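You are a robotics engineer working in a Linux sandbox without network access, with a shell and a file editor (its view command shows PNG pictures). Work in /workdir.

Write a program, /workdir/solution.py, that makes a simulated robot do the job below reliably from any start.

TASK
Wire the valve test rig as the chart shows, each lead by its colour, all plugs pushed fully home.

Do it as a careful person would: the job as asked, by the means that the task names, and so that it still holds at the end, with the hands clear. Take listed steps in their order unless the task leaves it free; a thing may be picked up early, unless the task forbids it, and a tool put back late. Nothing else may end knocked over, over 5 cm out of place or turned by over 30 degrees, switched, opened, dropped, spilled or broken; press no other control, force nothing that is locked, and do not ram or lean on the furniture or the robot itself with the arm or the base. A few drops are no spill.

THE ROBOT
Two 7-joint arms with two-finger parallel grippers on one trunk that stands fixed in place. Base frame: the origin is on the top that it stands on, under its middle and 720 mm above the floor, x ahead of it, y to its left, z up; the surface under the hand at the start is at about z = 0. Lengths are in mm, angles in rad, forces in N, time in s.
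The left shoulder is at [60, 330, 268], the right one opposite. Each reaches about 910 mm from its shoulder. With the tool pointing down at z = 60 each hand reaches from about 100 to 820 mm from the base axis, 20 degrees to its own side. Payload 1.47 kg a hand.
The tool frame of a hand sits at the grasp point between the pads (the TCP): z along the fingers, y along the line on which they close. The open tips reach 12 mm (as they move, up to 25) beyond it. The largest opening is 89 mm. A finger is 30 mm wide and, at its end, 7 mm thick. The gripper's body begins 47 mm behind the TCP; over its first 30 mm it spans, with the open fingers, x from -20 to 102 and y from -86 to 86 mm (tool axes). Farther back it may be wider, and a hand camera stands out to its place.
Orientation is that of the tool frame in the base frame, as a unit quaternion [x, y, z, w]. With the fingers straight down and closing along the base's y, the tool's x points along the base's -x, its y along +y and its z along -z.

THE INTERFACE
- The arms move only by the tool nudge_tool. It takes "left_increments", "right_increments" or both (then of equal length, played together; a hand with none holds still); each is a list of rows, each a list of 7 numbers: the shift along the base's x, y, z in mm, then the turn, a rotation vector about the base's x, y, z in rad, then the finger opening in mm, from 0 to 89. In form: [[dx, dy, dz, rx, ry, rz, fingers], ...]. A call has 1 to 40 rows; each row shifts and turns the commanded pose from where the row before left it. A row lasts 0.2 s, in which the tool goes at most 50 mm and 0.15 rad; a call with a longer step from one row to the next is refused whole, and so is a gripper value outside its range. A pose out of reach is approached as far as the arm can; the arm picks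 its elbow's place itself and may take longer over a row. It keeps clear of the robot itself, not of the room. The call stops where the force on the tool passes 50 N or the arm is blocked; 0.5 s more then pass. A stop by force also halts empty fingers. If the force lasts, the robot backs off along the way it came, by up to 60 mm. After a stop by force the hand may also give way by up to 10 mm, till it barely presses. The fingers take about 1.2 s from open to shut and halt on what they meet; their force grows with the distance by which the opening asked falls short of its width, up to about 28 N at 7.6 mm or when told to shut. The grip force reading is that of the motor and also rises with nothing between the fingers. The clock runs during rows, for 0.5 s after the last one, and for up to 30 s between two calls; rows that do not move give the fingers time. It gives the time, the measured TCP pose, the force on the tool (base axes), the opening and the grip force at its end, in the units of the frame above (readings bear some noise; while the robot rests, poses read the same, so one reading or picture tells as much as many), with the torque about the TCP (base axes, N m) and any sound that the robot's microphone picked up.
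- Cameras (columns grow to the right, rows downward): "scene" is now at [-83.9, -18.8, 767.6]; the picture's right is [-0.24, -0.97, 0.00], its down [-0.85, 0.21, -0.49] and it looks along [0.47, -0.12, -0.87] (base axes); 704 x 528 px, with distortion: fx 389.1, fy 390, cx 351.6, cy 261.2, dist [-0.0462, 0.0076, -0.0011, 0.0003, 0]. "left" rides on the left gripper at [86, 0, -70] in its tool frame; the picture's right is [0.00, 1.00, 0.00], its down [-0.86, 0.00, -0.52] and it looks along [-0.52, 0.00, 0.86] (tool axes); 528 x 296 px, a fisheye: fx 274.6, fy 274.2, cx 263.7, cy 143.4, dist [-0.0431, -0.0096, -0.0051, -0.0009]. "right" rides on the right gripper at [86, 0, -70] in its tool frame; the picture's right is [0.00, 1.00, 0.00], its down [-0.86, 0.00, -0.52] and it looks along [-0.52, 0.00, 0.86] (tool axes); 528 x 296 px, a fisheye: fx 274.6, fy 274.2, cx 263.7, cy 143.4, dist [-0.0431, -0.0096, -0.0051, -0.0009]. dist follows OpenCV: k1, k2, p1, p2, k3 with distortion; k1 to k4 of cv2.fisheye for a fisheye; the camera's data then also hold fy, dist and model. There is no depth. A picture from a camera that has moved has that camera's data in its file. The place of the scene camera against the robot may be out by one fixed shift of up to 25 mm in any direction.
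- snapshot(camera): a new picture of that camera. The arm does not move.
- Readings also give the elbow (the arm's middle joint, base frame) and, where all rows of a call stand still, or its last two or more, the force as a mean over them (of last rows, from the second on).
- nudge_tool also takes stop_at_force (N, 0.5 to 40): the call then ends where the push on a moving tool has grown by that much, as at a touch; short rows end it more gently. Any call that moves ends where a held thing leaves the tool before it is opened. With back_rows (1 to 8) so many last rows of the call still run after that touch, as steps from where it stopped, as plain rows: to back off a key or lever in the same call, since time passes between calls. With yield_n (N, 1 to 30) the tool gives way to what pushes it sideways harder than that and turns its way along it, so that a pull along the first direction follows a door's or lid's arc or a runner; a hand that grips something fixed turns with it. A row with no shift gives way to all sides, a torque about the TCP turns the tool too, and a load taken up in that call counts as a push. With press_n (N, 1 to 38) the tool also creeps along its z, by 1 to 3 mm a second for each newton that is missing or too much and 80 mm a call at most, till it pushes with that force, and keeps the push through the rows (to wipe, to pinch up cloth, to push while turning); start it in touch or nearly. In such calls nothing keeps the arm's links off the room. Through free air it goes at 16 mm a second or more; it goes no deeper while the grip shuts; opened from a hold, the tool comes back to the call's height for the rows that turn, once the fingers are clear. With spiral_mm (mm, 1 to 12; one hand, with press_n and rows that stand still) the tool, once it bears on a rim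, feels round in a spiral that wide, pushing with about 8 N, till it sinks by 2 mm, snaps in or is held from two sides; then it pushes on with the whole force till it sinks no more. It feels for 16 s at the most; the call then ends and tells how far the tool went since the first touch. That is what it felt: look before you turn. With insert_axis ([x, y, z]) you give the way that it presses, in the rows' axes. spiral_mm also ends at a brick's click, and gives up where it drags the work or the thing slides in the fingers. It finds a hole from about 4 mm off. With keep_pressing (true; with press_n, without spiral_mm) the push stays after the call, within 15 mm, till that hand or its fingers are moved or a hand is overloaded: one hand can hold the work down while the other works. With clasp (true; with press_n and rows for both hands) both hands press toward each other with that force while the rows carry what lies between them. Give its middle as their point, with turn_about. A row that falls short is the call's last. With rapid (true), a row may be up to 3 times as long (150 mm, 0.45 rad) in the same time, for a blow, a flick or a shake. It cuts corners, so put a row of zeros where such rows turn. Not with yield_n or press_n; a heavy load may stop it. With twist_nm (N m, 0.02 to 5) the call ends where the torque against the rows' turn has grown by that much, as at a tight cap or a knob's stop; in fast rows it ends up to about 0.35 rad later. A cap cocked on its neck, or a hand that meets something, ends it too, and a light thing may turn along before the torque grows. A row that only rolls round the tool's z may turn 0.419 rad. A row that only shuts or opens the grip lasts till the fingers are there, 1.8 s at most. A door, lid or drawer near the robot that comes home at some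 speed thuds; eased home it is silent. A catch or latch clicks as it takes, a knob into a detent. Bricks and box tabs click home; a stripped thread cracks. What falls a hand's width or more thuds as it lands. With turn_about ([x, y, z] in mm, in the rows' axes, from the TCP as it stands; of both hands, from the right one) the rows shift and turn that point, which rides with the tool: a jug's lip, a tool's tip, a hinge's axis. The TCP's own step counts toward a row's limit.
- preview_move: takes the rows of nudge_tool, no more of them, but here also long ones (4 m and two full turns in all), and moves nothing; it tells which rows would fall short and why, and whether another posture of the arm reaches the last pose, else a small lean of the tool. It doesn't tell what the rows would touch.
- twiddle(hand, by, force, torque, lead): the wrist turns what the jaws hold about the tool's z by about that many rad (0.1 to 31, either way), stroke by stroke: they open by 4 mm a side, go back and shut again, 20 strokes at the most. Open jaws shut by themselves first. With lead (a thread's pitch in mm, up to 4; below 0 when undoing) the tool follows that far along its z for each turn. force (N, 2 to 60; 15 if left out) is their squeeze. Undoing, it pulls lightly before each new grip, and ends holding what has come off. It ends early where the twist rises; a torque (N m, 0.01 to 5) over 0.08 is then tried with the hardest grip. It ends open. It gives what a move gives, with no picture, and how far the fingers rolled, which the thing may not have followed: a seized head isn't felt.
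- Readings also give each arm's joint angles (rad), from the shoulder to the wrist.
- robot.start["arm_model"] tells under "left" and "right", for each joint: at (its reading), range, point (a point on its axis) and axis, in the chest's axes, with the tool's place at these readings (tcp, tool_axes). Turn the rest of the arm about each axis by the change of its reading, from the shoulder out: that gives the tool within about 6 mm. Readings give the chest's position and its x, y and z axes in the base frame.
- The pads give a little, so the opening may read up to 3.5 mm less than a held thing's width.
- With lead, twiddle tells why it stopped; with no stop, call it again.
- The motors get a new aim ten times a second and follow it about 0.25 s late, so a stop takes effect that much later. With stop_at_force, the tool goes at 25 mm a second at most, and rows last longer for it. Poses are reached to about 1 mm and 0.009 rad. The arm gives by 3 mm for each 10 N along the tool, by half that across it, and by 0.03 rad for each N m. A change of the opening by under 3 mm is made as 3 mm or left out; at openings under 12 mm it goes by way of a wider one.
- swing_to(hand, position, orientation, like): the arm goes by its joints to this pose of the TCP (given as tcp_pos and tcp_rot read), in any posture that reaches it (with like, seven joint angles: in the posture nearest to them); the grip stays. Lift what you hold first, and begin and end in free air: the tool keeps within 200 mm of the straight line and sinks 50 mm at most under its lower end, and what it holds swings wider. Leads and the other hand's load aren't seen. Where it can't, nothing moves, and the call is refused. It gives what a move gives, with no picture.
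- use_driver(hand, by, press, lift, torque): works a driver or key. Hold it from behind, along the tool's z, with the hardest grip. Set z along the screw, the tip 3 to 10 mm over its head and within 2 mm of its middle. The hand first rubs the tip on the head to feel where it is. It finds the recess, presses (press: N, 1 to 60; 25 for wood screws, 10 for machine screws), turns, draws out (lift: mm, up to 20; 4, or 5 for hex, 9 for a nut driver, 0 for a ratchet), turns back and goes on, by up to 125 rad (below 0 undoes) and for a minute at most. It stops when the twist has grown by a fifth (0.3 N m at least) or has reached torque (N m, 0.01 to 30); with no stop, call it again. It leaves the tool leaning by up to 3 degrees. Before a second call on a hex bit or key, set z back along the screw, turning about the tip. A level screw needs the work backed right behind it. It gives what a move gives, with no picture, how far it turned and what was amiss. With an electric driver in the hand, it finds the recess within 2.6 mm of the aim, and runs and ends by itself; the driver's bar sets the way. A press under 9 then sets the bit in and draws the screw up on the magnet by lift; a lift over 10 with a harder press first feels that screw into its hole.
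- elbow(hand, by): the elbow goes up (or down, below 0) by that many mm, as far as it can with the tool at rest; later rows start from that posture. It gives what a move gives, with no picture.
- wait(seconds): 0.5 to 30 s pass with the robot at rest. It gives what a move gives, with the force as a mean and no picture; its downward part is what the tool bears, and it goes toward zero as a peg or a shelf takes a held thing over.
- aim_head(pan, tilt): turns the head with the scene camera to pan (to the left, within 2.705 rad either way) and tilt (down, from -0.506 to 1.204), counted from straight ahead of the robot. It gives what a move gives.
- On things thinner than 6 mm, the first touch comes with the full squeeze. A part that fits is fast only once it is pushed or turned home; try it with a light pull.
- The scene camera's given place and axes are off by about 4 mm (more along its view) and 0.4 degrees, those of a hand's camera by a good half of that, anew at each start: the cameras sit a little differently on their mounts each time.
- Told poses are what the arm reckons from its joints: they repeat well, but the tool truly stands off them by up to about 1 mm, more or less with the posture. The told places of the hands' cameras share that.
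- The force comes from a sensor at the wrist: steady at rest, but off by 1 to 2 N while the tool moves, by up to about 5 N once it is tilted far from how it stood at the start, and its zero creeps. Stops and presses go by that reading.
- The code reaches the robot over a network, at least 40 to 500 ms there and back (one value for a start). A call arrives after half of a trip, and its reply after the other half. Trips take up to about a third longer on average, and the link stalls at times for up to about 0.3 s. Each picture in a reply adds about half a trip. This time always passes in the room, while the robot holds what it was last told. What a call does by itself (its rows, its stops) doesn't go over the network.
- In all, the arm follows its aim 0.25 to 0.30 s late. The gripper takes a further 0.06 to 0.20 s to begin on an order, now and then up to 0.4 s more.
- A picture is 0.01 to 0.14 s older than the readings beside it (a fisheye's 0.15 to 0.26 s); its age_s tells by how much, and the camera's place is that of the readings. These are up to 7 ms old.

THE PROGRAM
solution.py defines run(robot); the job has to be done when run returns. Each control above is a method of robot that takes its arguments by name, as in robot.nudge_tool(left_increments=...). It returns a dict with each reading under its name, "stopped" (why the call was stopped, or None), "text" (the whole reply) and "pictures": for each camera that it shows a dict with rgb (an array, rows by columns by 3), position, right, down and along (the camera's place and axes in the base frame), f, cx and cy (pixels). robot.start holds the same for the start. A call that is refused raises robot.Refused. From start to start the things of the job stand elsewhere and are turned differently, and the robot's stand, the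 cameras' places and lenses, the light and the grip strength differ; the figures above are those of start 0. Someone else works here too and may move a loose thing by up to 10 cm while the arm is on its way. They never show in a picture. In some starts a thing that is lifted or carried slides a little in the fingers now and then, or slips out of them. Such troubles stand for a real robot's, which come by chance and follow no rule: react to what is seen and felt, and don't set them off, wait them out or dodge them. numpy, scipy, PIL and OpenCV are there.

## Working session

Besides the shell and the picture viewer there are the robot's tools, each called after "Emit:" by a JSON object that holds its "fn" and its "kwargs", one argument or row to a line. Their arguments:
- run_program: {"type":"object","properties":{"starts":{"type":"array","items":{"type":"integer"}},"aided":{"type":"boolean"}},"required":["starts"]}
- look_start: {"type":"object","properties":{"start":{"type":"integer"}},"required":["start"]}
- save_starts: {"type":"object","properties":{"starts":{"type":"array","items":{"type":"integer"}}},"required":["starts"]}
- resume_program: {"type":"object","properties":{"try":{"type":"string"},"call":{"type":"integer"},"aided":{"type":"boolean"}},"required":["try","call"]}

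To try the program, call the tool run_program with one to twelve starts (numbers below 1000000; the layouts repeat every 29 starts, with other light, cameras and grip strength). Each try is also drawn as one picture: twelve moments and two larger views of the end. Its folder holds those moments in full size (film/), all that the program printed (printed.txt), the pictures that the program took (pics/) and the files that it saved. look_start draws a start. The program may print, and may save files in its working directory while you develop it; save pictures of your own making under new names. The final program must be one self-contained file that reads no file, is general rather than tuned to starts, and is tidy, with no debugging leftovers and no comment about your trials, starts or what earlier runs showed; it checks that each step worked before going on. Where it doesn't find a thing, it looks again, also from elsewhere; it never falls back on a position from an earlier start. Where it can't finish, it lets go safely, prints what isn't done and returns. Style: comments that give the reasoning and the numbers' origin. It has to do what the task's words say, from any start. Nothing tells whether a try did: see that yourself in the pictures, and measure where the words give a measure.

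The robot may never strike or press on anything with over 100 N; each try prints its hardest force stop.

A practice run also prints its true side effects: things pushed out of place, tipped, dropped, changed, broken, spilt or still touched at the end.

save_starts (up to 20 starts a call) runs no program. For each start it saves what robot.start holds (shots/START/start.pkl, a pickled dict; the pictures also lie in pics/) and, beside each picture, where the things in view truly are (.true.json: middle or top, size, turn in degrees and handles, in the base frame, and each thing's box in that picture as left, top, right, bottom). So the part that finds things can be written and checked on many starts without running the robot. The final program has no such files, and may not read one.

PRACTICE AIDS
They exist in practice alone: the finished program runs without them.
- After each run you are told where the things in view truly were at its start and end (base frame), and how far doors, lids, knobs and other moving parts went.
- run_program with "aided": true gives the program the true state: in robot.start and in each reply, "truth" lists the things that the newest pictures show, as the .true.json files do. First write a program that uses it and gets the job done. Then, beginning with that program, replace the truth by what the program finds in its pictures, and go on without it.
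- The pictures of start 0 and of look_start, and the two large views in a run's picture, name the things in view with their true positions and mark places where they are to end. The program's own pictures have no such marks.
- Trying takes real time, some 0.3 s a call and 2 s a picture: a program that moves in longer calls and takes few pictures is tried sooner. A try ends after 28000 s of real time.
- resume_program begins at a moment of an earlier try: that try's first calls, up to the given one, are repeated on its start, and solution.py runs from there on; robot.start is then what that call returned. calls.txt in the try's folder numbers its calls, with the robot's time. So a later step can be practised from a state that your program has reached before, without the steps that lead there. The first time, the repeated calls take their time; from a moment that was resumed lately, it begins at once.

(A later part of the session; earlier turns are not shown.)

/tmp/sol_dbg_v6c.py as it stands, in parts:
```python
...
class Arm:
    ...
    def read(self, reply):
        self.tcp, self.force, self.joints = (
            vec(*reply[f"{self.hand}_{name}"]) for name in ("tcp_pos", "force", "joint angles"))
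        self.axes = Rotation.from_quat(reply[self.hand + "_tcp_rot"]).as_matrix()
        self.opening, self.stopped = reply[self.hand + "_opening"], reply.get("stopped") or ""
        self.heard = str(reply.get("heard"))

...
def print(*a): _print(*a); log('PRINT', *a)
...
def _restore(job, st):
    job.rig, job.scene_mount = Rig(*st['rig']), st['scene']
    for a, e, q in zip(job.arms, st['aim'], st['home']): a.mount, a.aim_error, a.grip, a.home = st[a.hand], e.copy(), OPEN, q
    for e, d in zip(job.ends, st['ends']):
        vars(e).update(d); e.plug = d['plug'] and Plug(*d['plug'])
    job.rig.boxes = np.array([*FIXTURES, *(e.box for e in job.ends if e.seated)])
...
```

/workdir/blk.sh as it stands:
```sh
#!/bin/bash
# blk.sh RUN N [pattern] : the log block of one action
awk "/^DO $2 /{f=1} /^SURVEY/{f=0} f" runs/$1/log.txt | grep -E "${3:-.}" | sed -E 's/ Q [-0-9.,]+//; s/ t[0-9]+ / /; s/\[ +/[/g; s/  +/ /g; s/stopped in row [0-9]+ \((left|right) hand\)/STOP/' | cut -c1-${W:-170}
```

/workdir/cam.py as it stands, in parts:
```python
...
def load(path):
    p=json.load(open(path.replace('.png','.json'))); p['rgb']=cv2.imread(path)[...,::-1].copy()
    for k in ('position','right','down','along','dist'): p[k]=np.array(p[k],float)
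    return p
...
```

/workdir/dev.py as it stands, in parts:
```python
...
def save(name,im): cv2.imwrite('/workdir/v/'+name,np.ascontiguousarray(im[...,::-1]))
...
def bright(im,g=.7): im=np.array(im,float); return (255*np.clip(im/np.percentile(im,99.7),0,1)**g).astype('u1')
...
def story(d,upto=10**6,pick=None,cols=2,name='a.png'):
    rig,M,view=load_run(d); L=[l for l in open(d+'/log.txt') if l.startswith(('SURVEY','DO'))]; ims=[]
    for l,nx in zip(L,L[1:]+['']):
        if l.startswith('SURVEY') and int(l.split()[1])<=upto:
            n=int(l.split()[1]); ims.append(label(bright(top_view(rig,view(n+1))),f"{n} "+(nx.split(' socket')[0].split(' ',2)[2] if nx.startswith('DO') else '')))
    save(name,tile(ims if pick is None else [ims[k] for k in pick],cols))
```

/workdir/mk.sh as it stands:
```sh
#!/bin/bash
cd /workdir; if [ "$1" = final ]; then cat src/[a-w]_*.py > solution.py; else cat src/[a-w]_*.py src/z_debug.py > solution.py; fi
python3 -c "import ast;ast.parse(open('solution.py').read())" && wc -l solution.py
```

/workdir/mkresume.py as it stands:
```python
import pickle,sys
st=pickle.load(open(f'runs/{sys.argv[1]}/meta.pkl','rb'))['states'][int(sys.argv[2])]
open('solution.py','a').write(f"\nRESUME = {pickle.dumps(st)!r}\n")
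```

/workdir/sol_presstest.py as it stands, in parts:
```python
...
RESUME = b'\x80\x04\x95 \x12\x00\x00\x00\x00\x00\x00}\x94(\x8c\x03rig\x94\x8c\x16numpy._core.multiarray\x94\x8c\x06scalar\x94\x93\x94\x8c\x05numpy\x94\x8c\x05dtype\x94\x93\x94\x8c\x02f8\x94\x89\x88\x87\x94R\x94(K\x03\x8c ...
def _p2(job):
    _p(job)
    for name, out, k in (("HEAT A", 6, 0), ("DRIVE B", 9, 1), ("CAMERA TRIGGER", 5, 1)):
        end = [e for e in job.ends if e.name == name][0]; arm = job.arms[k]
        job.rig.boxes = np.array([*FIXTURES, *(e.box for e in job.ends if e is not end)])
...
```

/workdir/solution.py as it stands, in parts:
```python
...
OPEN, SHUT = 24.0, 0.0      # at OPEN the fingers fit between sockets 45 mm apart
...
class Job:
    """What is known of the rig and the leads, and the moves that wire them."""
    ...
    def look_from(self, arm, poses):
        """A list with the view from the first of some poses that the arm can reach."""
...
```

```bash
cd /workdir && W=170 ./blk.sh 033_start167 581 | sed -E 's/gap .* q7 [-0-9.]+//' | head -80
```

```text
DO 581 connect right VALVE B DRIVE socket [423.6 -265. 40. ] aim [-0.2 0.2 0.1] [-124.7 -242.3 27.8 -105.7 14. 0. ]
582 approach<hover r swing -> [311.5 -330.8 330.7] [-77.9 -10.2 3.5] F [0.5 -0.1 -0.5] M [1 7 0] op 23.7 g 0.0  
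583 approach<hover r swing -> [283.6 -279.6 189.7] [-105.5 -0.1 -14.1] F [0.2 -0.5 -0.8] M [4 2 1] op 23.7 g 0.1  
584 approach<hover r swing -> [283.5 -279.7 146.2] [-105.6 -0. -14.1] F [0.1 -0.5 -0.9] M [5 1 0] op 23.7 g 0.1  
585 approach<hover r swing -> [283.5 -280. 102.1] [-105.6 -0. -14.3] F [0.1 -0.3 -0.4] M [4 0 0] op 23.7 g 0.2  
586 hover<connect r nudge [0. 0. 0.] -> [283.6 -279.9 102.4] [-105.6 -0. -14.1] F [0. -0.4 -0.6] M [3 -2 1] op 23.7 g 0.1  
587 hover<connect snap right
588 travel<come_near r swing -> [294.5 -283. 52.5] [-106.8 -0.1 -14.2] F [0.1 -0.4 -1.1] M [2 1 0] op 23.7 g 0.2  
589 come_near<connect r nudge [0. 0. 0.] -> [294.6 -283. 52.6] [-107.3 0. -14.1] F [0. -0.5 -1.2] M [2 1 1] op 23.7 g 0.1  
590 come_near<connect snap right
591 land<take r nudge stop [4.3 -1.6 -6.8] -> [298.5 -284.3 45.5] [-104.3 -0. -14.1] F [-0.1 -0.6 -0.9] M [5 -1 3] op 23.7 g 0.1  
592 touch_down<<genexpr> r nudge stop [0.4 -0.3 -21.7] -> [298.9 -284.8 28.3] [-104.2 -0.1 -13.9] F [0.1 -0.2 0. ] M [8 4 1] op 23.7 g 0.1  STOP: t
593 take<connect r nudge [0. 0. 0.] -> [299. -284.9 28.3] [-104.2 -0.1 -13.9] F [0.6 -0.8 -0.6] M [7 5 -1] op 16.0 g 27.9  
594 lift<connect r nudge stop [0. 0. 25.] -> [298.9 -285.2 53.4] [-104.3 -0.1 -13.9] F [-0.3 -0.4 -0.7] M [4 -2 1] op 16.0 g 28.1  
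595 travel<connect r swing -> [295.4 -285.2 70.3] [-104.1 0.1 -14.4] F [-0.1 -0.7 -1.1] M [5 1 0] op 16.0 g 28.2  
596 travel<connect r swing -> [290.4 -285.5 86.7] [-104.2 0.2 -14.4] F [0.2 -0.7 -1. ] M [6 3 -1] op 16.0 g 27.7  
597 travel<connect r swing -> [283.2 -284.3 102.7] [-104.2 0. -14. ] F [0.5 -0.4 -1.2] M [2 8 -1] op 16.0 g 28.0  
598 travel<connect r swing -> [301.1 -278.1 100.9] [-78.3 -0.1 -14.1] F [0.3 -0.6 -1.2] M [3 3 2] op 16.0 g 27.7  
599 travel<connect r swing -> [317.7 -272. 99. ] [-52.8 0. -14. ] F [0.1 -0.8 -1. ] M [7 -3 4] op 16.0 g 27.5  
600 travel<connect r swing -> [319.9 -269.8 97.6] [-35.3 0.1 -14.1] F [0.4 -0.4 -0.9] M [4 -1 2] op 16.0 g 28.1  
601 travel<connect r swing -> [322.1 -266.8 96.1] [-17.7 -0.1 -14.1] F [0.6 -0.3 -1.1] M [4 1 1] op 16.0 g 27.6  
602 travel<connect r swing -> [323. -264.5 94.7] [-0.1 -0.1 -14.3] F [0.4 0.3 -0.7] M [-2 1 1] op 16.0 g 27.8  
603 travel<connect r swing -> [337.3 -263.7 94.8] [-0.2 -0.1 -14.1] F [0.2 0.1 -1.1] M [1 -1 1] op 16.0 g 27.6  
604 travel<connect r swing -> [352.2 -265.1 94.5] [-0.2 -0.1 -14.1] F [0.1 0.3 -0.4] M [-3 1 1] op 16.0 g 28.4  
605 insert<connect r nudge [1.5 0.4 -34.1] -> [353.9 -264.9 60.8] [-0.2 -0.1 -14.1] F [0.3 0.1 -0.8] M [-2 1 3] op 16.0 g 27.8  
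606 insert<connect r nudge stop [8.8 0.2 -0.4] -> [362.4 -264.2 60.3] [0.3 -0. -13.6] F [-0.1 0.1 -0.9] M [0 -2 2] op 16.0 g 28.2  
607 insert<connect r nudge [2.8 -0.5 0.1] -> [365.3 -265.2 60.4] [-0.3 0.4 -14.1] F [0.3 -0.1 -1. ] M [3 5 3] op 16.0 g 27.7  
608 push<insert r nudge [5. -0. 0.] -> [370.1 -264.8 60.2] [-0.4 -0.1 -14.1] F [-0.1 -0.3 -1.3] M [5 -3 2] op 16.0 g 27.9  
609 push<insert r nudge [2.7 -0.1 -0.1] -> [373.2 -264.7 59.9] [-0.4 -0.1 -14.1] F [0. 0.1 -1.1] M [0 1 2] op 16.0 g 28.1  
610 push<insert r nudge [2.7 0.1 -0. ] -> [373.8 -265.1 59.4] [0.2 -0.1 -13.6] F [-3.7 0.6 -0.3] M [0 4 4] op 16.0 g 27.7  
611 push<insert r nudge [2.7 0.2 0.2] -> [373.9 -265.2 59.2] [0.1 -0.1 -13.4] F [-7.9 0.6 1.2] M [-3 7 3] op 16.0 g 28.0  
612 push<insert r nudge [2.7 0.2 0.7] -> [374. -264.4 58.3] [-0.3 0. -13.4] F [-13. -0.7 1.4] M [0 16 -2] op 16.0 g 27.7  
613 push<insert r nudge [2.7 -0.2 0.7] -> [374. -264.5 58.2] [-0.1 -0.1 -13.6] F [-17.9 0.2 1.5] M [1 27 3] op 16.0 g 27.5  
614 push<insert r nudge [2.7 0.1 0.8] -> [374. -264.7 58.3] [-0. 0. -13.4] F [-24.6 -0.2 5.3] M [-2 29 0] op 16.0 g 28.3  
615 push<insert r nudge [2.7 -0.1 1.9] -> [374.1 -264.5 58.3] [-0. -0.3 -13.3] F [-25.1 1. 1.5] M [3 54 6] op 16.0 g 28.0  
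616 push<insert r nudge [2.7 0.3 0.8] -> [374.1 -264.8 58.3] [0. 0.2 -13.3] F [-31.1 -0.4 3.4] M [-1 52 -3] op 16.0 g 28.1  
617 push<insert r nudge [-1.8 -0.1 -0.8] -> [373. -264.5 56.5] [-0.2 0.1 -15.9] F [-27.8 0.1 -0.7] M [-2 63 0] op 16.0 g 27.6  
618 push<insert r nudge [-1.3 0. -2.1] -> [371.9 -264.7 54.1] [-0.2 0. -19.3] F [-29.2 -1.8 2.1] M [-1 50 -4] op 16.0 g 27.9  
619 push<insert r nudge [-1.6 -0.5 -1.3] -> [371.1 -264.5 52.5] [-0.3 -0.2 -21.8] F [-27.5 -2.9 0.2] M [0 45 -9] op 16.0 g 27.5  
620 push<insert r nudge [0.5 -0.9 4. ] -> [373.1 -264.9 56. ] [0.1 0.2 -17.2] F [-21.2 2.1 -4.7] M [7 63 14] op 16.0 g 27.8  
621 push<insert r nudge [3.7 0.6 2. ] -> [374.7 -264.5 58.9] [-0.1 -0.5 -13.8] F [-27.1 0.8 -0.4] M [2 65 5] op 16.0 g 28.1  
622 push<insert r nudge [0.6 0.3 2.3] -> [376.6 -264.7 62.2] [-0.2 0. -11.3] F [-25.4 1.3 -1.4] M [6 67 8] op 16.0 g 28.0  
623 push<insert r nudge [-0.3 0.4 -2.2] -> [375.2 -264.7 60. ] [-0.2 0.1 -14.1] F [-28. 0.3 1.9] M [7 66 7] op 16.0 g 27.7  
624 push<insert r nudge [2.7 0.1 0.9] -> [375.4 -264.7 60.3] [-0.3 0.2 -13.7] F [-33.6 -0.3 4. ] M [4 72 2] op 16.0 g 27.9  
625 push<insert r nudge [2.7 -0.1 1.5] -> [377. -264.7 62.1] [0.1 -0.2 -13.7] F [-35.1 -0.2 5.6] M [3 74 2] op 15.7 g 28.4  
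626 push<insert r nudge [-20.1 0.1 -7.4] -> [376.9 -264.4 62.4] [-0.4 0.2 -14.2] F [-0.3 -0.1 -0.6] M [2 1 2] op 15.7 g 27.9  
627 insert<connect r nudge [-23.2 -0.3 -2. ] -> [353.7 -264.5 60.6] [0.2 0.3 -13.8] F [0.5 -0.5 -0.5] M [3 2 3] op 15.7 g 27.9  
628 insert<connect r nudge [0. 0. 35.] -> [353.4 -264.1 95.8] [0.2 0.3 -13.8] F [-0.4 -0.1 -1.3] M [4 -9 2] op 15.7 g 28.2  
PRINT VALVE B DRIVE: the plug did not go into its socket
629 let_go<work r swing -> [336.8 -263.9 94.8] [0.1 -0.2 -14.2] F [-0.1 -0.2 -1. ] M [1 -4 4] op 15.7 g 27.8  
630 let_go<work r swing -> [323.3 -264. 94.6] [0.1 -0.2 -14. ] F [0.3 -0.5 -1.2] M [6 -3 4] op 15.7 g 28.2  
631 let_go<work r swing -> [322. -267.2 95.6] [-17.7 -0.1 -14. ] F [0.1 -0.5 -0.8] M [4 -1 4] op 15.7 g 27.9  
632 let_go<work r swing -> [319.8 -270.8 97.2] [-35.4 0.1 -14. ] F [-0.1 -0.7 -0.9] M [3 -4 6] op 15.7 g 27.6  
633 let_go<work r swing -> [318.3 -272.5 99. ] [-52.7 0.2 -14. ] F [0.2 -1. -1.1] M [8 -1 5] op 15.7 g 27.7  
634 let_go<work r swing -> [301.1 -278.1 100.9] [-78.4 -0.1 -14.2] F [0. -0.7 -1.4] M [3 -1 4] op 15.7 g 28.0  
635 let_go<work r swing -> [283.2 -284.8 102.9] [-104.3 0.2 -13.8] F [-0.2 -0.4 -1.3] M [2 -2 1] op 15.7 g 27.7  
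636 let_go<work r swing -> [290.7 -285. 87.2] [-104.1 0.3 -14.4] F [0.2 -0.8 -1.3] M [6 3 1] op 15.7 g 27.8  
637 let_go<work r swing -> [295.9 -285. 70.4] [-104.1 0.2 -14.3] F [0.3 -1.1 -0.7] M [10 5 0] op 15.7 g 27.5  
638 let_go<work r swing -> [298.4 -285.1 53. ] [-104.1 0.1 -13.9] F [0.3 -0.6 -1. ] M [4 3 2] op 15.7 g 27.8  
639 touch_down<let_go r nudge stop [0. 0. -29.2] -> [298.8 -285.2 31.3] [-104.2 -0. -13.8] F [0.1 -0.6 -0.6] M [6 3 -1] op 15.7 g 27.9  STOP: the 
640 let_go<work r nudge [0. 0. 0.] -> [298.8 -285.2 31.3] [-104.2 -0. -13.8] F [0.2 -0.7 -1. ] M [8 2 1] op 23.7 g 0.1  
641 let_go<work r nudge [0. 0. 25.] -> [298.2 -285.5 56. ] [-104.1 0.2 -13.8] F [0.4 -0.6 -1.1] M [4 5 -1] op 23.7 g 0.1  
642 park<let_go r swing -> [288.3 -285.5 103.1] [-104.1 0.2 -13.8] F [0.4 -0.8 -1. ] M [9 6 0] op 23.7 g 0.0  
643 park<let_go r swing -> [293.5 -285.6 146.7] [-104.1 0.2 -13.8] F [-0.1 -0.7 -1.3] M [6 -1 1] op 23.7 g 0.2  
644 park<let_go r swing -> [298.2 -285.8 189.9] [-104.1 0.2 -13.8] F [0.4 -0.5 -0.6] M [5 7 0] op 23.7 g 0.1  
645 park<let_go r swing -> [320. -338.7 328.6] [-77.6 -10.2 2.8] F [0.1 -0.3 -0.8] M [5 2 -1] op 23.7 g 0.1  
646 park<let_go r swing -> [280. -428.3 450.2] [-50. 0.1 20. ] F [0.7 -0.1 -1.2] M [8 10 3] op 23.7 g 0.1  
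647 scene_view<survey snap scene
648 survey<work l nudge [0. 0. 0.] -> [280.2 371.4 450.4] [36.6 0.1 20.1] F [-0.3 0.4 0. ] M [-4 -3 3] op 23.7 g 0.1  
649 survey<work snap left
650 survey<work r nudge [0. 0. 0.] -> [279.8 -428.5 450. ] [-50. 0. 20.1] F [0.3 -0.4 -1.1] M [10 7 1] op 23.7 g 0.0  
651 survey<work snap right
```

```bash
cd /workdir && for n in 651 791 1067 1149; do W=150 ./blk.sh 033_start167 $n "DO|take<|insert|push|shove|PRINT" | sed -E 's/gap .* q7 [-0-9.]+//; s/push<insert r nudge//' | cut -c1-120 | head -24; echo; done
```

```text
DO 651 connect right VALVE B DRIVE socket [423.6 -265. 40. ] aim [-0.2 0.2 0.1] [-117.5 -246.5 27.8 -100.7 14. 0. ]
663 take<connect r nudge [0. 0. 0.] -> [301.9 -297.6 28.2] [-92.8 0.1 -14.1] F [0.1 -0.7 -0.6] M [5 -5 3] op 15.7 g 27.6
674 insert<connect r nudge [0.8 0.3 -34.1] -> [352.9 -264.5 60.3] [0.1 -0. -14. ] F [0. -0.4 -1.2] M [8 -3 5] op 15.7 g 
675 insert<connect r nudge stop [9.2 -0.2 0. ] -> [362.5 -264.1 60.7] [0.1 -0. -14. ] F [-0.5 0. -1.4] M [0 -10 3] op 15
676 insert<connect r nudge [2.1 -0.6 -0.4] -> [364.5 -265.1 60.4] [-0.5 -0.1 -14. ] F [-0.6 -0.4 -1.1] M [6 -11 4] op 15
677  [5. -0. 0.] -> [369.3 -265.2 60.1] [-0.5 -0.1 -14. ] F [-0.2 -0.3 -1.1] M [6 -2 4] op 15.7 g 27.9  
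678  [2.7 0. 0. ] -> [372.2 -265.2 60.2] [0.1 -0. -14. ] F [-0.5 -0.3 -1.2] M [6 -9 3] op 15.7 g 27.9  
679  [2.7 0. -0. ] -> [374.9 -265.2 59.8] [0.1 -0. -14. ] F [-0.3 -0.1 -1.2] M [1 -5 3] op 15.7 g 27.3  
680  [2.7 0.1 -0. ] -> [377.2 -265.1 60.6] [-0.5 -0.1 -14.1] F [-0.5 -0.4 -1.1] M [8 -9 4] op 15.7 g 28.1  
681  [2.7 -0. 0. ] -> [380.4 -265.2 60.5] [-0. 0. -14.1] F [-0.4 -0.1 -1.2] M [3 -7 4] op 15.7 g 27.3  
682  [2.7 0.1 -0. ] -> [382.6 -264.8 60.3] [-0. 0. -14.] F [-0.4 -0.2 -1.3] M [4 -7 4] op 15.7 g 27.8  
683  [2.7 0.1 -0.1] -> [385.3 -265. 59.9] [-0. 0. -14.] F [-1.2 -0.1 -1. ] M [2 -2 3] op 15.7 g 28.1  
684  [2.7 0.1 0. ] -> [385.4 -264.7 59.4] [-0.5 0.1 -13.7] F [-7.1 -0.1 1.4] M [4 4 3] op 15.7 g 27.7  
685  [2.7 0.1 0.8] -> [385.7 -264.8 59.4] [0.1 -0.2 -13.2] F [-12.2 -1.4 1.6] M [3 15 1] op 15.7 g 27.8  
686  [2.7 -0.3 0.8] -> [385.7 -264.9 59.2] [0.1 0.1 -13.1] F [-16.6 -1. 3.5] M [3 18 1] op 15.7 g 27.6  
687  [2.7 -0.2 1.4] -> [385.7 -264.9 59.1] [0. 0.1 -13.3] F [-20.1 0.9 1.5] M [8 30 8] op 15.7 g 27.6  
688  [2.7 0.4 0.8] -> [385.7 -264.6 59.1] [-0.3 -0.2 -13.4] F [-25.6 -0.4 2.6] M [6 40 4] op 15.7 g 27.3  
689  [2.7 -0. 1.1] -> [386.9 -264.8 60.2] [-0. -0.1 -13.7] F [-29.4 -1.2 5.5] M [4 45 0] op 15.7 g 28.0  
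690  [-1.8 -0.3 0.4] -> [387.4 -264.7 60.2] [-0.3 0. -16.3] F [-23.5 -1.2 0.9] M [8 32 3] op 15.7 g 27.8  
691  [1.1 -0.3 -1. ] -> [387.1 -264.8 59.3] [0. 0.1 -19.3] F [-28. -1. 5.9] M [1 34 0] op 15.7 g 27.5  
692  [-1.1 -0.2 0.5] -> [386.5 -264.4 58.4] [-0.2 0.2 -21.5] F [-25.7 -1.8 2.9] M [3 36 1] op 15.7 g 27.3  
693  [2.3 -0.4 3.8] -> [390.3 -264.9 63.2] [0. 0.1 -17.7] F [-20.5 0. 0.7] M [10 45 7] op 15.7 g 27.5  
694  [4.1 0.1 2.5] -> [396.5 -264.7 68.7] [-0.2 -0.1 -14.4] F [-20.4 0.7 5.2] M [9 40 9] op 15.7 g 27.8  
695  [4. 0.3 3. ] -> [402.6 -264.7 72.5] [-0.4 -0.1 -11.6] F [-15.9 1.8 3.3] M [14 42 8] op 15.7 g 27.9  

DO 791 connect right VALVE B DRIVE socket [423.6 -265. 40. ] aim [-0.2 0.2 0.1] [-64. -251.4 27.8 15.7 14. 0. ]
806 take<connect r nudge [0. 0. 0.] -> [360.9 -289. 28.3] [13.9 -0. -14.3] F [-0.8 0.8 1.3] M [13 -5 8] op 16.0 g 28.0  
816 insert<connect r nudge [0.6 0. -34.6] -> [353. -265.1 59.9] [-0. -0.1 -14.3] F [-0.1 -0.7 -0.6] M [6 -3 6] op 16.0 g
817 insert<connect r nudge stop [9.2 0.4 0.6] -> [361.9 -264.2 60.2] [-0.5 -0.1 -13.7] F [-0.6 -0.4 -0.7] M [3 -10 4] op
818 insert<connect r nudge [2.8 -0.5 0.3] -> [364.7 -264.4 61. ] [-0. 0. -14.3] F [-0.1 -0.7 -0.8] M [7 -4 7] op 16.0 g 
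819  [5. -0. 0.] -> [369.5 -265.2 60.9] [-0. 0. -14.3] F [-0.5 -0.7 -0.9] M [7 -10 6] op 16.0 g 27.7  
820  [2.7 -0. -0. ] -> [370.2 -265.7 60.5] [-0. -0.1 -13.9] F [-7.2 -0.5 0.7] M [8 -3 7] op 16.0 g 27.9  
821  [2.7 0. 0.4] -> [370.3 -265.6 60.7] [-0.1 -0.2 -13.6] F [-11.1 -1.6 1.6] M [9 7 3] op 16.0 g 27.9  
822  [2.7 -0.3 0.7] -> [370.6 -265.9 61. ] [0.1 0.2 -13. ] F [-16.3 0.2 1.6] M [13 29 12] op 16.0 g 27.9  
823  [2.7 0.3 0.7] -> [370.4 -265.3 60.4] [-0.5 -0.1 -13.6] F [-21.4 0. 1.7] M [12 31 10] op 16.0 g 27.9  
824  [2.7 0.2 0.8] -> [371.3 -264.9 60.5] [-0.5 -0.2 -13.4] F [-25.6 0.3 2.8] M [9 33 10] op 16.0 g 28.0  
825  [2.7 0.3 1.1] -> [373.3 -265.4 62. ] [0.2 -0. -13.6] F [-27.9 -0.7 4.8] M [10 38 8] op 16.0 g 27.5  
826  [-1.4 -0. -0.5] -> [373.1 -265.6 60.8] [-0.1 0. -16.7] F [-26.7 0.2 3.9] M [1 39 8] op 16.0 g 27.6  
827  [-0.7 0.3 -0.8] -> [372.5 -265.5 59.5] [-0. -0.2 -19. ] F [-28.6 0. 3.8] M [6 36 10] op 16.0 g 27.6  
828  [-1.6 0.2 -0.8] -> [372.2 -265.3 58.9] [-0.3 0.2 -21.4] F [-23.7 0.1 2.4] M [13 34 13] op 16.0 g 27.6  
829  [3. 0.2 4.5] -> [375.4 -264.6 64.5] [-0.6 -0.3 -17.9] F [-23.5 -1.6 6.6] M [0 27 -2] op 16.0 g 28.0  
830  [3.3 -0.3 5.1] -> [379.8 -265.2 70.7] [0.1 0.2 -13.9] F [-20.3 -1.4 4.9] M [4 42 3] op 16.0 g 28.6  
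831  [4.1 -0.2 3.6] -> [384.7 -264.9 76. ] [-0.2 0.3 -11.6] F [-18. -0.7 5. ] M [5 37 5] op 16.0 g 27.7  
832  [1.1 -0. 0.1] -> [388.1 -264.4 74.9] [-0.2 0. -14.1] F [-12.8 -1. 3.2] M [1 34 3] op 16.0 g 27.9  
833  [2.7 -0.1 1.2] -> [391.1 -264.8 76.6] [0. 0.1 -14.3] F [-12.1 0. 2.3] M [10 31 6] op 16.0 g 28.1  
834  [2.7 0.2 0.9] -> [393.9 -264.9 76.8] [-0. -0.1 -14.3] F [-11.1 -1.3 2.2] M [4 35 3] op 16.0 g 28.0  
835  [2.7 -0.2 0.9] -> [397. -264.8 77.9] [-0. -0.1 -14.4] F [-10.2 -1.1 0.8] M [0 36 1] op 15.7 g 28.2  
836  [2.7 -0.1 0.5] -> [399.7 -265.1 78.8] [0. 0.3 -13.8] F [-9.7 0.2 0.1] M [6 30 4] op 15.7 g 27.6  
837  [2.7 0.3 0.3] -> [400. -264.8 78.5] [-0. -0.1 -13.7] F [-16.9 -0.4 0.4] M [5 18 2] op 15.7 g 28.2  

DO 1067 connect right VALVE B DRIVE socket [423.6 -265. 40. ] aim [0.6 0.4 -0.1] [-220.2 -193.7 27.8 -17.1 14. 0. ]
1083 take<connect r nudge [0. 0. 0.] -> [207.6 -233.5 28.3] [-14.7 0.2 -14. ] F [-0.4 0.1 -0.6] M [2 -4 3] op 16.0 g 27.
1096 insert<connect r nudge [0.4 -0. -34.1] -> [353.4 -264.4 60.4] [-0.1 -0.1 -14.1] F [-0.3 -0.2 -0.6] M [0 -8 4] op 16
1097 insert<connect r nudge stop [9.7 -0. -0.2] -> [363.1 -264.3 60.3] [-0.1 0.1 -13.8] F [-0.2 -0.2 -1.4] M [2 -3 4] op
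1098 insert<connect r nudge [2.5 -0.1 -0.1] -> [365.3 -264.7 60.3] [-0.1 0.1 -13.8] F [0.3 -0.3 -1.1] M [3 3 4] op 16.0 
1099  [5. -0. 0.] -> [370.5 -264.6 59.9] [-0.1 0.1 -13.8] F [-0.4 -0.4 -1.2] M [5 -8 4] op 16.0 g 28.0  
1100  [2.7 -0. -0. ] -> [371.6 -264.6 60.5] [-0.1 0.1 -14. ] F [-4. -0.1 -1.3] M [4 3 6] op 16.0 g 28.0  
1101  [2.7 0.1 -0.1] -> [371.7 -264.6 60. ] [-0. 0. -13.9] F [-9.6 0. 1.5] M [3 4 6] op 16.0 g 28.1  
1102  [2.7 0.1 0.8] -> [371.9 -264.5 60.2] [-0.1 -0.2 -13.4] F [-15.9 1.3 3. ] M [12 12 15] op 16.0 g 27.8  
1103  [2.7 0.5 1.2] -> [372. -264.4 60.4] [0.1 -0.5 -13.1] F [-21.2 -0.3 2.7] M [7 24 5] op 16.0 g 27.5  
1104  [2.7 -0. 1.1] -> [372.2 -264.5 60.5] [-0.4 -0.2 -13.4] F [-24.5 0.4 2.2] M [7 41 8] op 16.0 g 27.8  
1105  [2.7 0.2 1. ] -> [374.3 -264.9 62.1] [-0.4 -0.1 -13.6] F [-27. -0.2 4.4] M [8 45 7] op 16.0 g 27.5  
1106  [-1.1 0. -0.5] -> [376.2 -264.8 61.8] [-0.2 0. -16.7] F [-22. -0.1 3.2] M [2 27 4] op 16.0 g 28.3  
1107  [1.4 0. -0.8] -> [377.1 -264.9 59.3] [-0.2 -0.2 -19.3] F [-23.3 -0.3 1.9] M [5 29 7] op 16.0 g 27.6  
1108  [0.8 -0. -1.1] -> [377.4 -265.1 57.9] [-0. -0.1 -21.1] F [-25.3 1.5 2.7] M [6 38 14] op 16.0 g 28.0  
1109  [2. 0.5 4.4] -> [380.2 -265.1 64.3] [-0.1 0.1 -17.7] F [-19.4 -1.7 3.8] M [-2 34 -1] op 16.0 g 27.7  
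1110  [4.2 -0.4 4.2] -> [392.4 -263.9 70. ] [-0.2 0.3 -15.1] F [-3.2 -0.4 -1. ] M [6 7 6] op 16.0 g 28.0  
1111  [4. -0. 1.4] -> [395.2 -264.2 71.4] [0.1 -0. -11.9] F [-7.7 -0.6 0.6] M [3 22 4] op 16.0 g 28.1  
1112  [1.3 -0.1 -0.7] -> [394.2 -264.1 70. ] [-0.1 0.2 -13.4] F [-10.4 0. 1.2] M [14 34 8] op 16.0 g 28.5  
1113  [2.7 0.1 0.7] -> [395.9 -264. 71. ] [-0.4 -0.1 -13.7] F [-13.6 0.2 2.9] M [7 46 7] op 16.0 g 28.5  
1114  [2.7 0.1 1.2] -> [398.8 -263.8 71.9] [-0.5 -0.1 -13.7] F [-12.4 -1.3 2.3] M [-2 38 0] op 16.0 g 28.2  
1115  [2.7 -0.3 1. ] -> [401.9 -264.3 73.2] [0.2 0.3 -14.1] F [-12.6 -0.7 1.4] M [8 35 4] op 15.7 g 28.0  
1116  [2.7 -0.1 0.8] -> [402. -264.3 73.2] [0.1 0.2 -14.1] F [-17.3 0.4 0.5] M [16 23 6] op 15.7 g 28.1  
1117  [2.7 0.2 0.5] -> [402.2 -264. 73.4] [-0.1 -0.5 -13.6] F [-24.2 -1.3 4.2] M [24 30 13] op 15.7 g 27.8  

DO 1149 connect right VALVE B DRIVE socket [423.6 -265. 40. ] aim [0.6 0.4 -0.1] [-63.1 -256.2 27.8 22.2 14. 0. ]
1163 take<connect r nudge [0. 0. 0.] -> [361.3 -292.5 28.3] [21.5 -0.1 -14.1] F [-0.6 -0.2 -0.5] M [4 -5 3] op 16.0 g 27
1171 insert<connect r nudge [1.3 -0. -34.6] -> [354.7 -264.7 60.5] [-0.1 -0.1 -13.9] F [-0.2 -0.2 -0.9] M [0 -6 2] op 16
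1172 insert<connect r nudge stop [8.7 0.3 -0.2] -> [362.9 -264.7 60. ] [-0.1 0. -14.3] F [-0.5 0.1 -1.2] M [-2 -9 2] op 
1173 insert<connect r nudge [3. 0.3 0.3] -> [366.1 -264. 60. ] [-0.1 0. -13.8] F [-0.3 -0.2 -1.2] M [2 -6 3] op 15.7 g 2
1174  [5. -0. 0.] -> [371. -264.3 59.7] [-0.1 0. -14.1] F [-0.8 0. -1.5] M [-2 -14 3] op 15.7 g 27.9  
1175  [2.7 0.1 -0.1] -> [371.4 -264.2 59.5] [-0.1 0. -14. ] F [-4.7 -0.3 -0.1] M [-1 -4 2] op 15.7 g 27.3  
1176  [2.7 -0. 0.3] -> [371.6 -264.2 59.7] [-0. -0.1 -13.6] F [-11.7 0.5 1.6] M [-2 5 4] op 15.7 g 27.5  
1177  [2.7 0.2 0.8] -> [371.8 -264.1 59.8] [-0.2 0. -13.2] F [-14.5 -0.5 -0.1] M [-2 25 0] op 15.7 g 28.3  
1178  [2.7 -0.1 0.3] -> [371.8 -264. 59.8] [-0.1 -0.2 -13.3] F [-21.6 -0.1 3.1] M [1 31 3] op 15.7 g 27.8  
1179  [2.7 0. 1.3] -> [371.8 -264.4 59.7] [0. 0.1 -13.3] F [-27.2 0.2 2.7] M [1 44 4] op 15.7 g 27.8  
1180  [2.7 0.1 1.2] -> [371.9 -264.5 59.9] [0. 0.1 -12.9] F [-33. 0.3 3.5] M [2 58 5] op 15.7 g 28.0  
1181  [-1.9 0.1 -0.9] -> [370.9 -264.3 57.6] [-0.1 0.1 -16.1] F [-29.4 1.6 -1.6] M [8 72 14] op 15.7 g 28.0  
1182  [-1.8 0.5 -2.5] -> [370.2 -264.3 54.7] [0.1 -0.2 -19.2] F [-30.2 1.7 -1.7] M [-1 67 8] op 15.7 g 27.8 
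1183  [-1.7 0.6 -2.5] -> [369.8 -264.2 52.2] [-0.2 -0.1 -21.8] F [-31.8 0.9 7.1] M [0 20 8] op 15.7 g 28.3  
1184  [-0.1 0.3 6.3] -> [372. -264. 60.3] [-0.3 0.1 -18.1] F [-21.5 -0.6 0.5] M [7 44 5] op 15.7 g 27.5  
1185  [4. -0.1 3.7] -> [378.9 -263.6 66.6] [-0.7 -0.4 -15.3] F [-15.4 -1.5 0.3] M [-11 -8 -22] op 16.0 g 28.3 
1186  [3.9 -0.4 2.4] -> [380.5 -264. 67.6] [-0.6 0.2 -11.6] F [-18.4 0. -2.7] M [-10 5 -25] op 16.0 g 28.1  
1187  [1.5 0. -2.4] -> [379.7 -264.4 66. ] [-0.1 0. -13.4] F [-23.1 -1.9 2.9] M [-7 31 -12] op 16.0 g 27.9  
1188  [2.7 -0.5 1.2] -> [379.7 -264.5 66. ] [0. 0.1 -13.4] F [-28.9 0.8 2.5] M [-7 45 -23] op 16.0 g 28.2  
1189  [2.7 0.3 1.1] -> [379.9 -264.5 66.1] [-0. 0. -13.2] F [-33.9 0.5 -0.8] M [-4 46 -19] op 16.0 g 28.1  
1190  [2.7 0.2 0.1] -> [380.7 -264.6 65.9] [-0.2 0. -13.3] F [-38.2 -0.1 1.9] M [-2 69 -11] op 15.7 g 27.5  
1191  [-18.6 -1.7 -4.7] -> [380.5 -264.6 65.6] [-0.2 0. -13.9] F [-0.3 -0.3 -1.8] M [1 -5 3] op 15.7 g 28.0  
1192 insert<connect r nudge [-26.1 0.2 -5.3] -> [354.7 -264.8 60. ] [-0.2 0. -13.9] F [0. -0.3 -0.7] M [1 -3 3] op 15.7 
```

```bash
cd /workdir && for n in 1417; do W=150 ./blk.sh 033_start167 $n "DO|take<|insert|push|shove|PRINT" | sed -E 's/gap .* q7 [-0-9.]+//; s/push<insert r nudge//' | cut -c1-130; echo; done
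```

```text
DO 1417 connect right VALVE B DRIVE socket [423.6 -265. 40. ] aim [0.4 0.5 0.1] [-163.1 -221.8 27.8 12.1 14. 0. ]
1432 take<connect r nudge [0. 0. 0.] -> [261.5 -259.4 28.5] [12. -0.1 -14.1] F [0.2 0.5 0.3] M [13 4 5] op 15.7 g 28.2  
1442 insert<connect r nudge [0.7 0. -34.3] -> [353.7 -265. 59.9] [-0.2 0.1 -13.9] F [-0.3 -0.5 -1.2] M [6 -4 5] op 15.7 g 27.4 
1443 insert<connect r nudge stop [9.1 0.6 0.7] -> [362.5 -263.3 61.3] [-0.1 -0.5 -14.4] F [-0.4 -0.3 -1.4] M [4 -7 4] op 15.7 g 27
1444 insert<connect r nudge [2.8 -1.1 -0.7] -> [365.8 -265.1 61. ] [-0.1 0. -13.8] F [-0.2 -0.5 -1.5] M [7 -4 5] op 15.7 g 28.0 
1445  [5. -0. 0.] -> [370.3 -265.2 61. ] [-0.1 0. -13.8] F [-0.3 -0.4 -1.4] M [5 -4 6] op 15.7 g 27.8  
1446  [2.7 0. 0. ] -> [370.6 -265.1 60.1] [-0.2 -0.1 -13.6] F [-6.6 -1.4 0.3] M [3 4 1] op 15.7 g 27.9  
1447  [2.7 -0.3 0.5] -> [370.5 -265.4 59.8] [0. 0.3 -13.8] F [-11.1 0.3 0.8] M [7 13 9] op 15.7 g 28.0  
1448  [2.7 0.2 0.7] -> [370.6 -265.4 60. ] [0.2 -0.3 -13.6] F [-18. 1. 2.4] M [3 22 11] op 15.7 g 28.8  
1449  [-8.3 -0.3 -2.3] -> [370.4 -265.4 59.7] [-0.2 0.1 -14. ] F [-0.5 -0.7 -1.2] M [9 -5 6] op 15.7 g 27.9  
1450 insert<connect r nudge [-3. 0. 0.] -> [366.9 -265.1 59.8] [-0.2 0.3 -14. ] F [-0.1 -0.6 -1.3] M [6 -3 6] op 15.7 g 27.9  
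1451 insert<connect r nudge [-1.6 3.7 0.8] -> [365.7 -261.6 60.5] [-0.2 0.1 -14. ] F [-0.3 -0.3 -1.5] M [2 -6 3] op 15.7 g 27.8 
1452  [5. -0. 0.] -> [370.2 -262. 60.2] [-0.3 -0.3 -13.9] F [-0.9 -0.3 -1.4] M [2 -1 5] op 15.7 g 27.5  
1453  [2.7 -0. 0. ] -> [370.5 -261.8 59.8] [0.2 0.1 -13.4] F [-6.6 -0.8 -1.3] M [6 12 4] op 15.7 g 27.9  
1454  [2.7 -0.2 0.1] -> [370.6 -261.4 59.5] [-0.2 0.1 -13.6] F [-14. 0.6 1.8] M [7 15 11] op 15.7 g 28.0  
1455  [-5.5 0.4 -1.1] -> [370.4 -261.4 59.4] [-0.1 0.1 -14.1] F [-0.6 -0.3 -1.3] M [2 1 5] op 15.7 g 27.5  
1456 insert<connect r nudge [-3. 0. 0.] -> [367.5 -260.9 59.5] [-0.1 0.1 -14.1] F [-0.2 -0.4 -1.3] M [6 -4 6] op 15.7 g 27.3  
1457 insert<connect r nudge [-2.2 -6.5 1.1] -> [365.6 -267.7 60.5] [-0.1 0.1 -13.6] F [-0.5 -0.9 -1.4] M [11 -6 6] op 15.7 g 27.6 
1458  [5. -0. 0.] -> [370.3 -267.7 60.8] [-0.2 -0.4 -14.1] F [-0.6 -0.5 -1.3] M [7 -4 7] op 15.7 g 28.0  
1459  [2.7 0.1 0. ] -> [370.7 -267.8 60.2] [-0.1 0. -13.7] F [-7.2 -0.5 0.3] M [6 3 6] op 15.7 g 27.3  
1460  [2.7 0.1 0.5] -> [370.8 -267.8 60.4] [-0. 0. -13.6] F [-12.1 -0.3 1.8] M [5 5 6] op 15.7 g 28.7  
1461  [2.7 0.2 1. ] -> [371. -267.6 60.6] [-0.2 -0.4 -13.2] F [-17. -0.6 0.7] M [2 24 3] op 15.7 g 27.6  
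1462  [2.7 0.1 0.6] -> [371. -267.7 60.5] [-0.1 -0.2 -13.2] F [-24.3 -0.5 3.7] M [0 30 4] op 15.7 g 28.0  
1463  [2.7 0.1 1.5] -> [371. -267.8 60.7] [-0.1 0. -13.1] F [-28.7 0.4 0.5] M [7 52 11] op 15.7 g 28.7  
1464  [-1.5 0.4 -1.7] -> [369.5 -268.2 57.9] [0. 0.2 -15.9] F [-28.8 0.7 -0.3] M [8 59 13] op 15.7 g 27.7  
1465  [-13.1 -1.4 -4.5] -> [369.3 -268. 57.9] [0.1 -0.2 -16.4] F [-1.2 -0.3 -1.4] M [5 -1 6] op 15.7 g 27.7  
1466 insert<connect r nudge [-3. 0. 0.] -> [366.1 -268.1 57.9] [0.1 -0.2 -16.4] F [-0.1 -0.6 -1.5] M [6 -4 7] op 15.7 g 28.0  
1467 insert<connect r nudge [-0.8 5.2 5.3] -> [365.2 -262.3 63.5] [-0.3 0. -13.6] F [-0.2 -0.7 -1.3] M [9 -2 6] op 15.7 g 27.8  
1468  [5. -0. 0.] -> [370.4 -262.5 63.5] [-0.2 0. -14.1] F [-0.2 -0.3 -1.2] M [2 -2 5] op 15.7 g 27.6  
1469  [2.7 0.1 0. ] -> [371.5 -263.7 63.2] [-0.6 -0. -14. ] F [-4.2 -1.5 0.7] M [3 -5 2] op 15.7 g 27.5  
1470  [2.7 -0.2 0.6] -> [372.5 -264.2 64.1] [-0.3 -0.4 -13.7] F [-9.4 -2.3 4. ] M [-3 -4 -4] op 15.7 g 27.5  
1471  [2.7 -0.5 1.6] -> [376.4 -264.7 64.6] [-0. 0. -14.] F [-3.6 -2.3 -2.4] M [2 2 -6] op 15.7 g 27.8  
1472  [2.7 -0.5 -0.3] -> [376.4 -264.7 64.6] [-0. -0.1 -13.9] F [-12. -1.5 1.5] M [6 -7 -7] op 15.7 g 28.2  
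1473  [2.7 -0.3 0.8] -> [376.5 -264.8 64.7] [0.1 -0. -13.7] F [-16.4 0.9 2.7] M [-1 4 2] op 15.7 g 27.6  
1474  [2.7 0.5 1.2] -> [376.7 -264.8 64.8] [-0. 0. -13.1] F [-21.3 -0.4 -0.4] M [3 16 1] op 15.7 g 28.1  
1475  [2.7 0.1 0.3] -> [376.8 -264.8 64.8] [0. 0.1 -13.1] F [-28.1 -0.3 2.5] M [2 29 2] op 15.7 g 27.2  
1476  [-1.5 0.1 -0.9] -> [377. -265.1 62.2] [0. 0.1 -16.2] F [-20.4 0. -7.7] M [19 52 2] op 15.7 g 28.1  
1477  [1.7 0.2 -4. ] -> [384.6 -264.6 59.2] [-0.3 0.1 -19.6] F [-9.5 -0.8 -6.3] M [4 20 3] op 15.7 g 28.6  
1478  [1.9 -0. -3.2] -> [388.2 -264.7 57.2] [-0.4 -0. -22.1] F [-10.2 -1.2 -0.1] M [4 1 4] op 15.7 g 27.8  
1479  [3.9 -0.2 2.8] -> [389.9 -264.9 59.5] [-0.1 0.1 -17.9] F [-10.9 -1.6 -6.8] M [7 -1 13] op 15.7 g 27.9  
1480  [3.9 -0.3 0.4] -> [391.7 -264.9 60. ] [-0. -0.1 -13.8] F [-18. -1. 0.3] M [3 -2 3] op 15.7 g 27.9  
1481  [3.6 -0.1 1.9] -> [392.7 -264.8 60.8] [-0.1 0.1 -11.1] F [-21.1 -1.3 -2.2] M [4 12 4] op 15.7 g 27.7  
1482  [1.8 -0.2 -1.6] -> [398.8 -264.7 59.5] [-0. -0.1 -13.6] F [-10.8 -1.1 -6.5] M [6 37 5] op 15.7 g 28.0  
1483  [2.7 -0.1 -1.6] -> [399.9 -264.9 59.5] [0. 0.2 -13.7] F [-16.4 -0.1 0.9] M [7 37 7] op 15.7 g 27.5  
1484  [2.7 0.2 0.7] -> [401.2 -264.7 59.2] [-0.1 -0.2 -13.8] F [-19.3 -1.2 0.5] M [7 52 6] op 15.7 g 27.8  HE
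1485  [2.7 -0.2 0.5] -> [402. -264.7 59.3] [-0. -0.2 -13.8] F [-23.1 0.2 1.7] M [5 54 30] op 15.7 g 28.3  
1486  [2.7 0.2 0.9] -> [402.1 -264.7 59.4] [-0. -0.1 -13.7] F [-28.2 -0.6 1. ] M [-13 46 33] op 15.7 g 27.9  
1487  [-13. -1.2 -4.3] -> [402.1 -264.6 59.5] [-0.1 -0.2 -13.4] F [-3.9 -0.6 -0.1] M [-2 -9 22] op 15.7 g 28.1 
1488 insert<connect r nudge [0. 0. 0.] -> [401.8 -265.7 59.2] [-0.2 -0.3 -13.8] F [-2.8 -1.5 -0.2] M [5 3 8] op 23.7 g 0.0  
```

```bash
cd /workdir && grep SURVEY runs/033_start167/log.txt | sed -n '12,16p' | cut -c1-200; python - <<'EOF'
exec(open('dev.py').read())
story('runs/033_start167',pick=[12,13,14,16,18,22,23,24,29],cols=3)
EOF
```

```text
SURVEY 517 LIGHT:none VAHEAT:(-74,398,89|0.95) VADRIVE:(-234,279,116|0.85) VBDRIVE:(-128,-252,-106|0.86) LIGHTPOWER:(-71,492,99|0.76) CAMERATRIGGER:(-84,-328,-86|0.81)
SURVEY 576 LIGHT:none VAHEAT:(-75,398,89|0.96) VBDRIVE:(-128,-253,-106|0.88) LIGHTPOWER:(-71,491,101|0.83) CAMERATRIGGER:(-84,-328,-86|0.81)
SURVEY 646 LIGHT:none VAHEAT:(-75,398,89|0.97) VBDRIVE:(-120,-257,-101|0.82) LIGHTPOWER:(-71,491,101|0.84) CAMERATRIGGER:(-84,-328,-85|0.78)
SURVEY 717 LIGHT:none VAHEAT:(-75,398,89|0.96) VBDRIVE:(-57,-249,-167|0.65) LIGHTPOWER:(-71,491,101|0.84) CAMERATRIGGER:(-85,-328,-86|0.77)
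SURVEY 771 LIGHT:(-96,148,-81|0.52) VBDRIVE:(-58,-250,-168|0.66) VAHEAT:(-75,401,82|0.96) CAMERATRIGGER:(-84,-328,-86|0.77)
```

View /workdir/v/a.png

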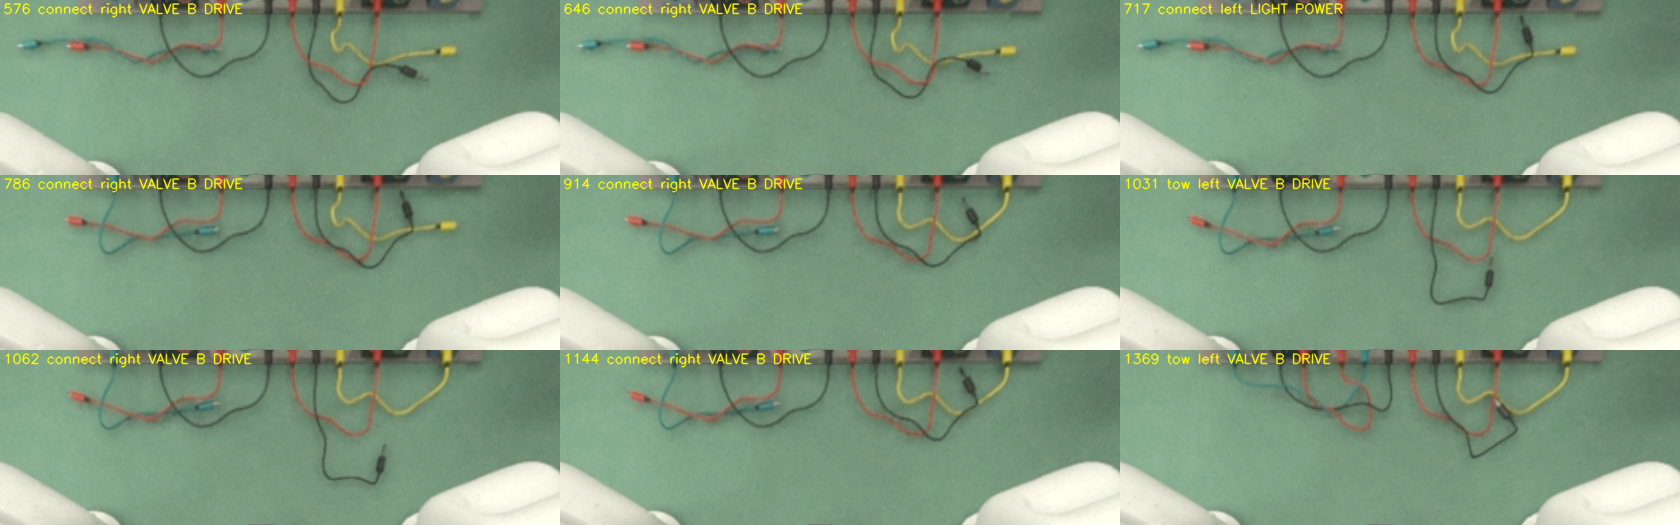

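```bash
cd /workdir && cat > side.py <<'EOF'

def run(robot):
    job = Job(robot); st = _pk.loads(RESUME); _restore(job, st)
    l, r = job.arms
    r.grip = SHUT; r.home = r.joints
    print(r.pose)
    poses = [np.r_[370, r.tcp[1] + d, z, -np.pi / 2, t, 0] for d, z, t in ((150, 90, 0.5), (170, 100, 0.5), (190, 110, 0.5), (210, 120, 0.5))]
    v = job.look_from(l, poses)
    print(len(v))
    _pk.dump([(x.picture, l.mount, r.tcp, r.axes) for x in v], open('side.pkl', 'wb'))
EOF
./mk.sh >/dev/null; python mkresume.py 033_start167 646; cat side.py >> solution.py
```

```text
(no output)
```

Emit:
{"fn": "resume_program", "kwargs": {
  "try": "033_start167",
  "call": 676
}}

```text
start 167: the program ran to its end; ended at 897 s after 14 calls; force stops 0; side effects: rig drive a lead b is still touched; picture: runs/035_start167/film.png
truly, at the start (base frame, mm): black lead middle [172.0, -187.0, 3.0]; black plug middle [193.0, 2.0, 8.0], turned 0.0 degrees; black plug middle [166.0, -374.0, 8.0], turned 78.0 degrees; black lead middle [167.0, 127.0, 3.0]; black plug middle [150.0, -60.0, 8.0], turned 161.0 degrees; black plug middle [182.0, 316.0, 8.0], turned 167.0 degrees; red lead middle [383.0, 166.0, 3.0]; red plug middle [393.0, -12.0, 7.0], turned 166.0 degrees; red plug middle [370.0, 344.0, 7.0], turned 171.0 degrees; red lead middle [205.0, -270.0, 3.0]; red plug middle [194.0, -92.0, 7.0], turned 63.0 degrees; red plug middle [215.0, -448.0, 7.0], turned 43.0 degrees; teal lead middle [389.0, 283.0, 4.0]; teal plug middle [376.0, 105.0, 7.0], turned 90.0 degrees; teal plug middle [374.0, 463.0, 7.0], turned 179.0 degrees; yellow lead middle [340.0, -195.0, 3.0]
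truly, at the end (base frame, mm): black lead middle [304.0, -173.0, 34.0]; black plug middle [419.0, -105.0, 40.0], turned 87.0 degrees; black plug middle [372.0, -266.0, 50.0], turned 16.0 degrees; black lead middle [327.0, 91.0, 26.0]; black plug middle [419.0, -15.0, 40.0], turned 95.0 degrees; black plug middle [419.0, 190.0, 40.0], turned -88.0 degrees; red lead middle [340.0, 189.0, 19.0]; red plug middle [408.0, 74.0, 40.0], turned -93.0 degrees; red plug middle [351.0, 361.0, 7.0], turned -1.0 degrees; red lead middle [323.0, -162.0, 37.0]; red plug middle [409.0, -61.0, 40.0], turned 87.0 degrees; red plug middle [409.0, -220.0, 40.0], turned 91.0 degrees; teal lead middle [348.0, 279.0, 7.0]; teal plug middle [347.0, 102.0, 7.0], turned -5.0 degrees; teal plug middle [354.0, 457.0, 7.0], turned -169.0 degrees; yellow lead middle [338.0, -210.0, 18.0]
[ 364.4 -265.3   60.6   -0.     0.2    0. ]
1
```

```bash
cd /workdir && python - <<'EOF'
exec(open('dev.py').read())
D=pickle.load(open('runs/035_start167/side.pkl','rb'))
im=bright(D[0][0]['rgb'],.6)
save('a.png',cv2.resize(im,None,fx=2.5,fy=2.5,interpolation=cv2.INTER_CUBIC)[::-1,::-1])
EOF
```

```text
(no output)
```

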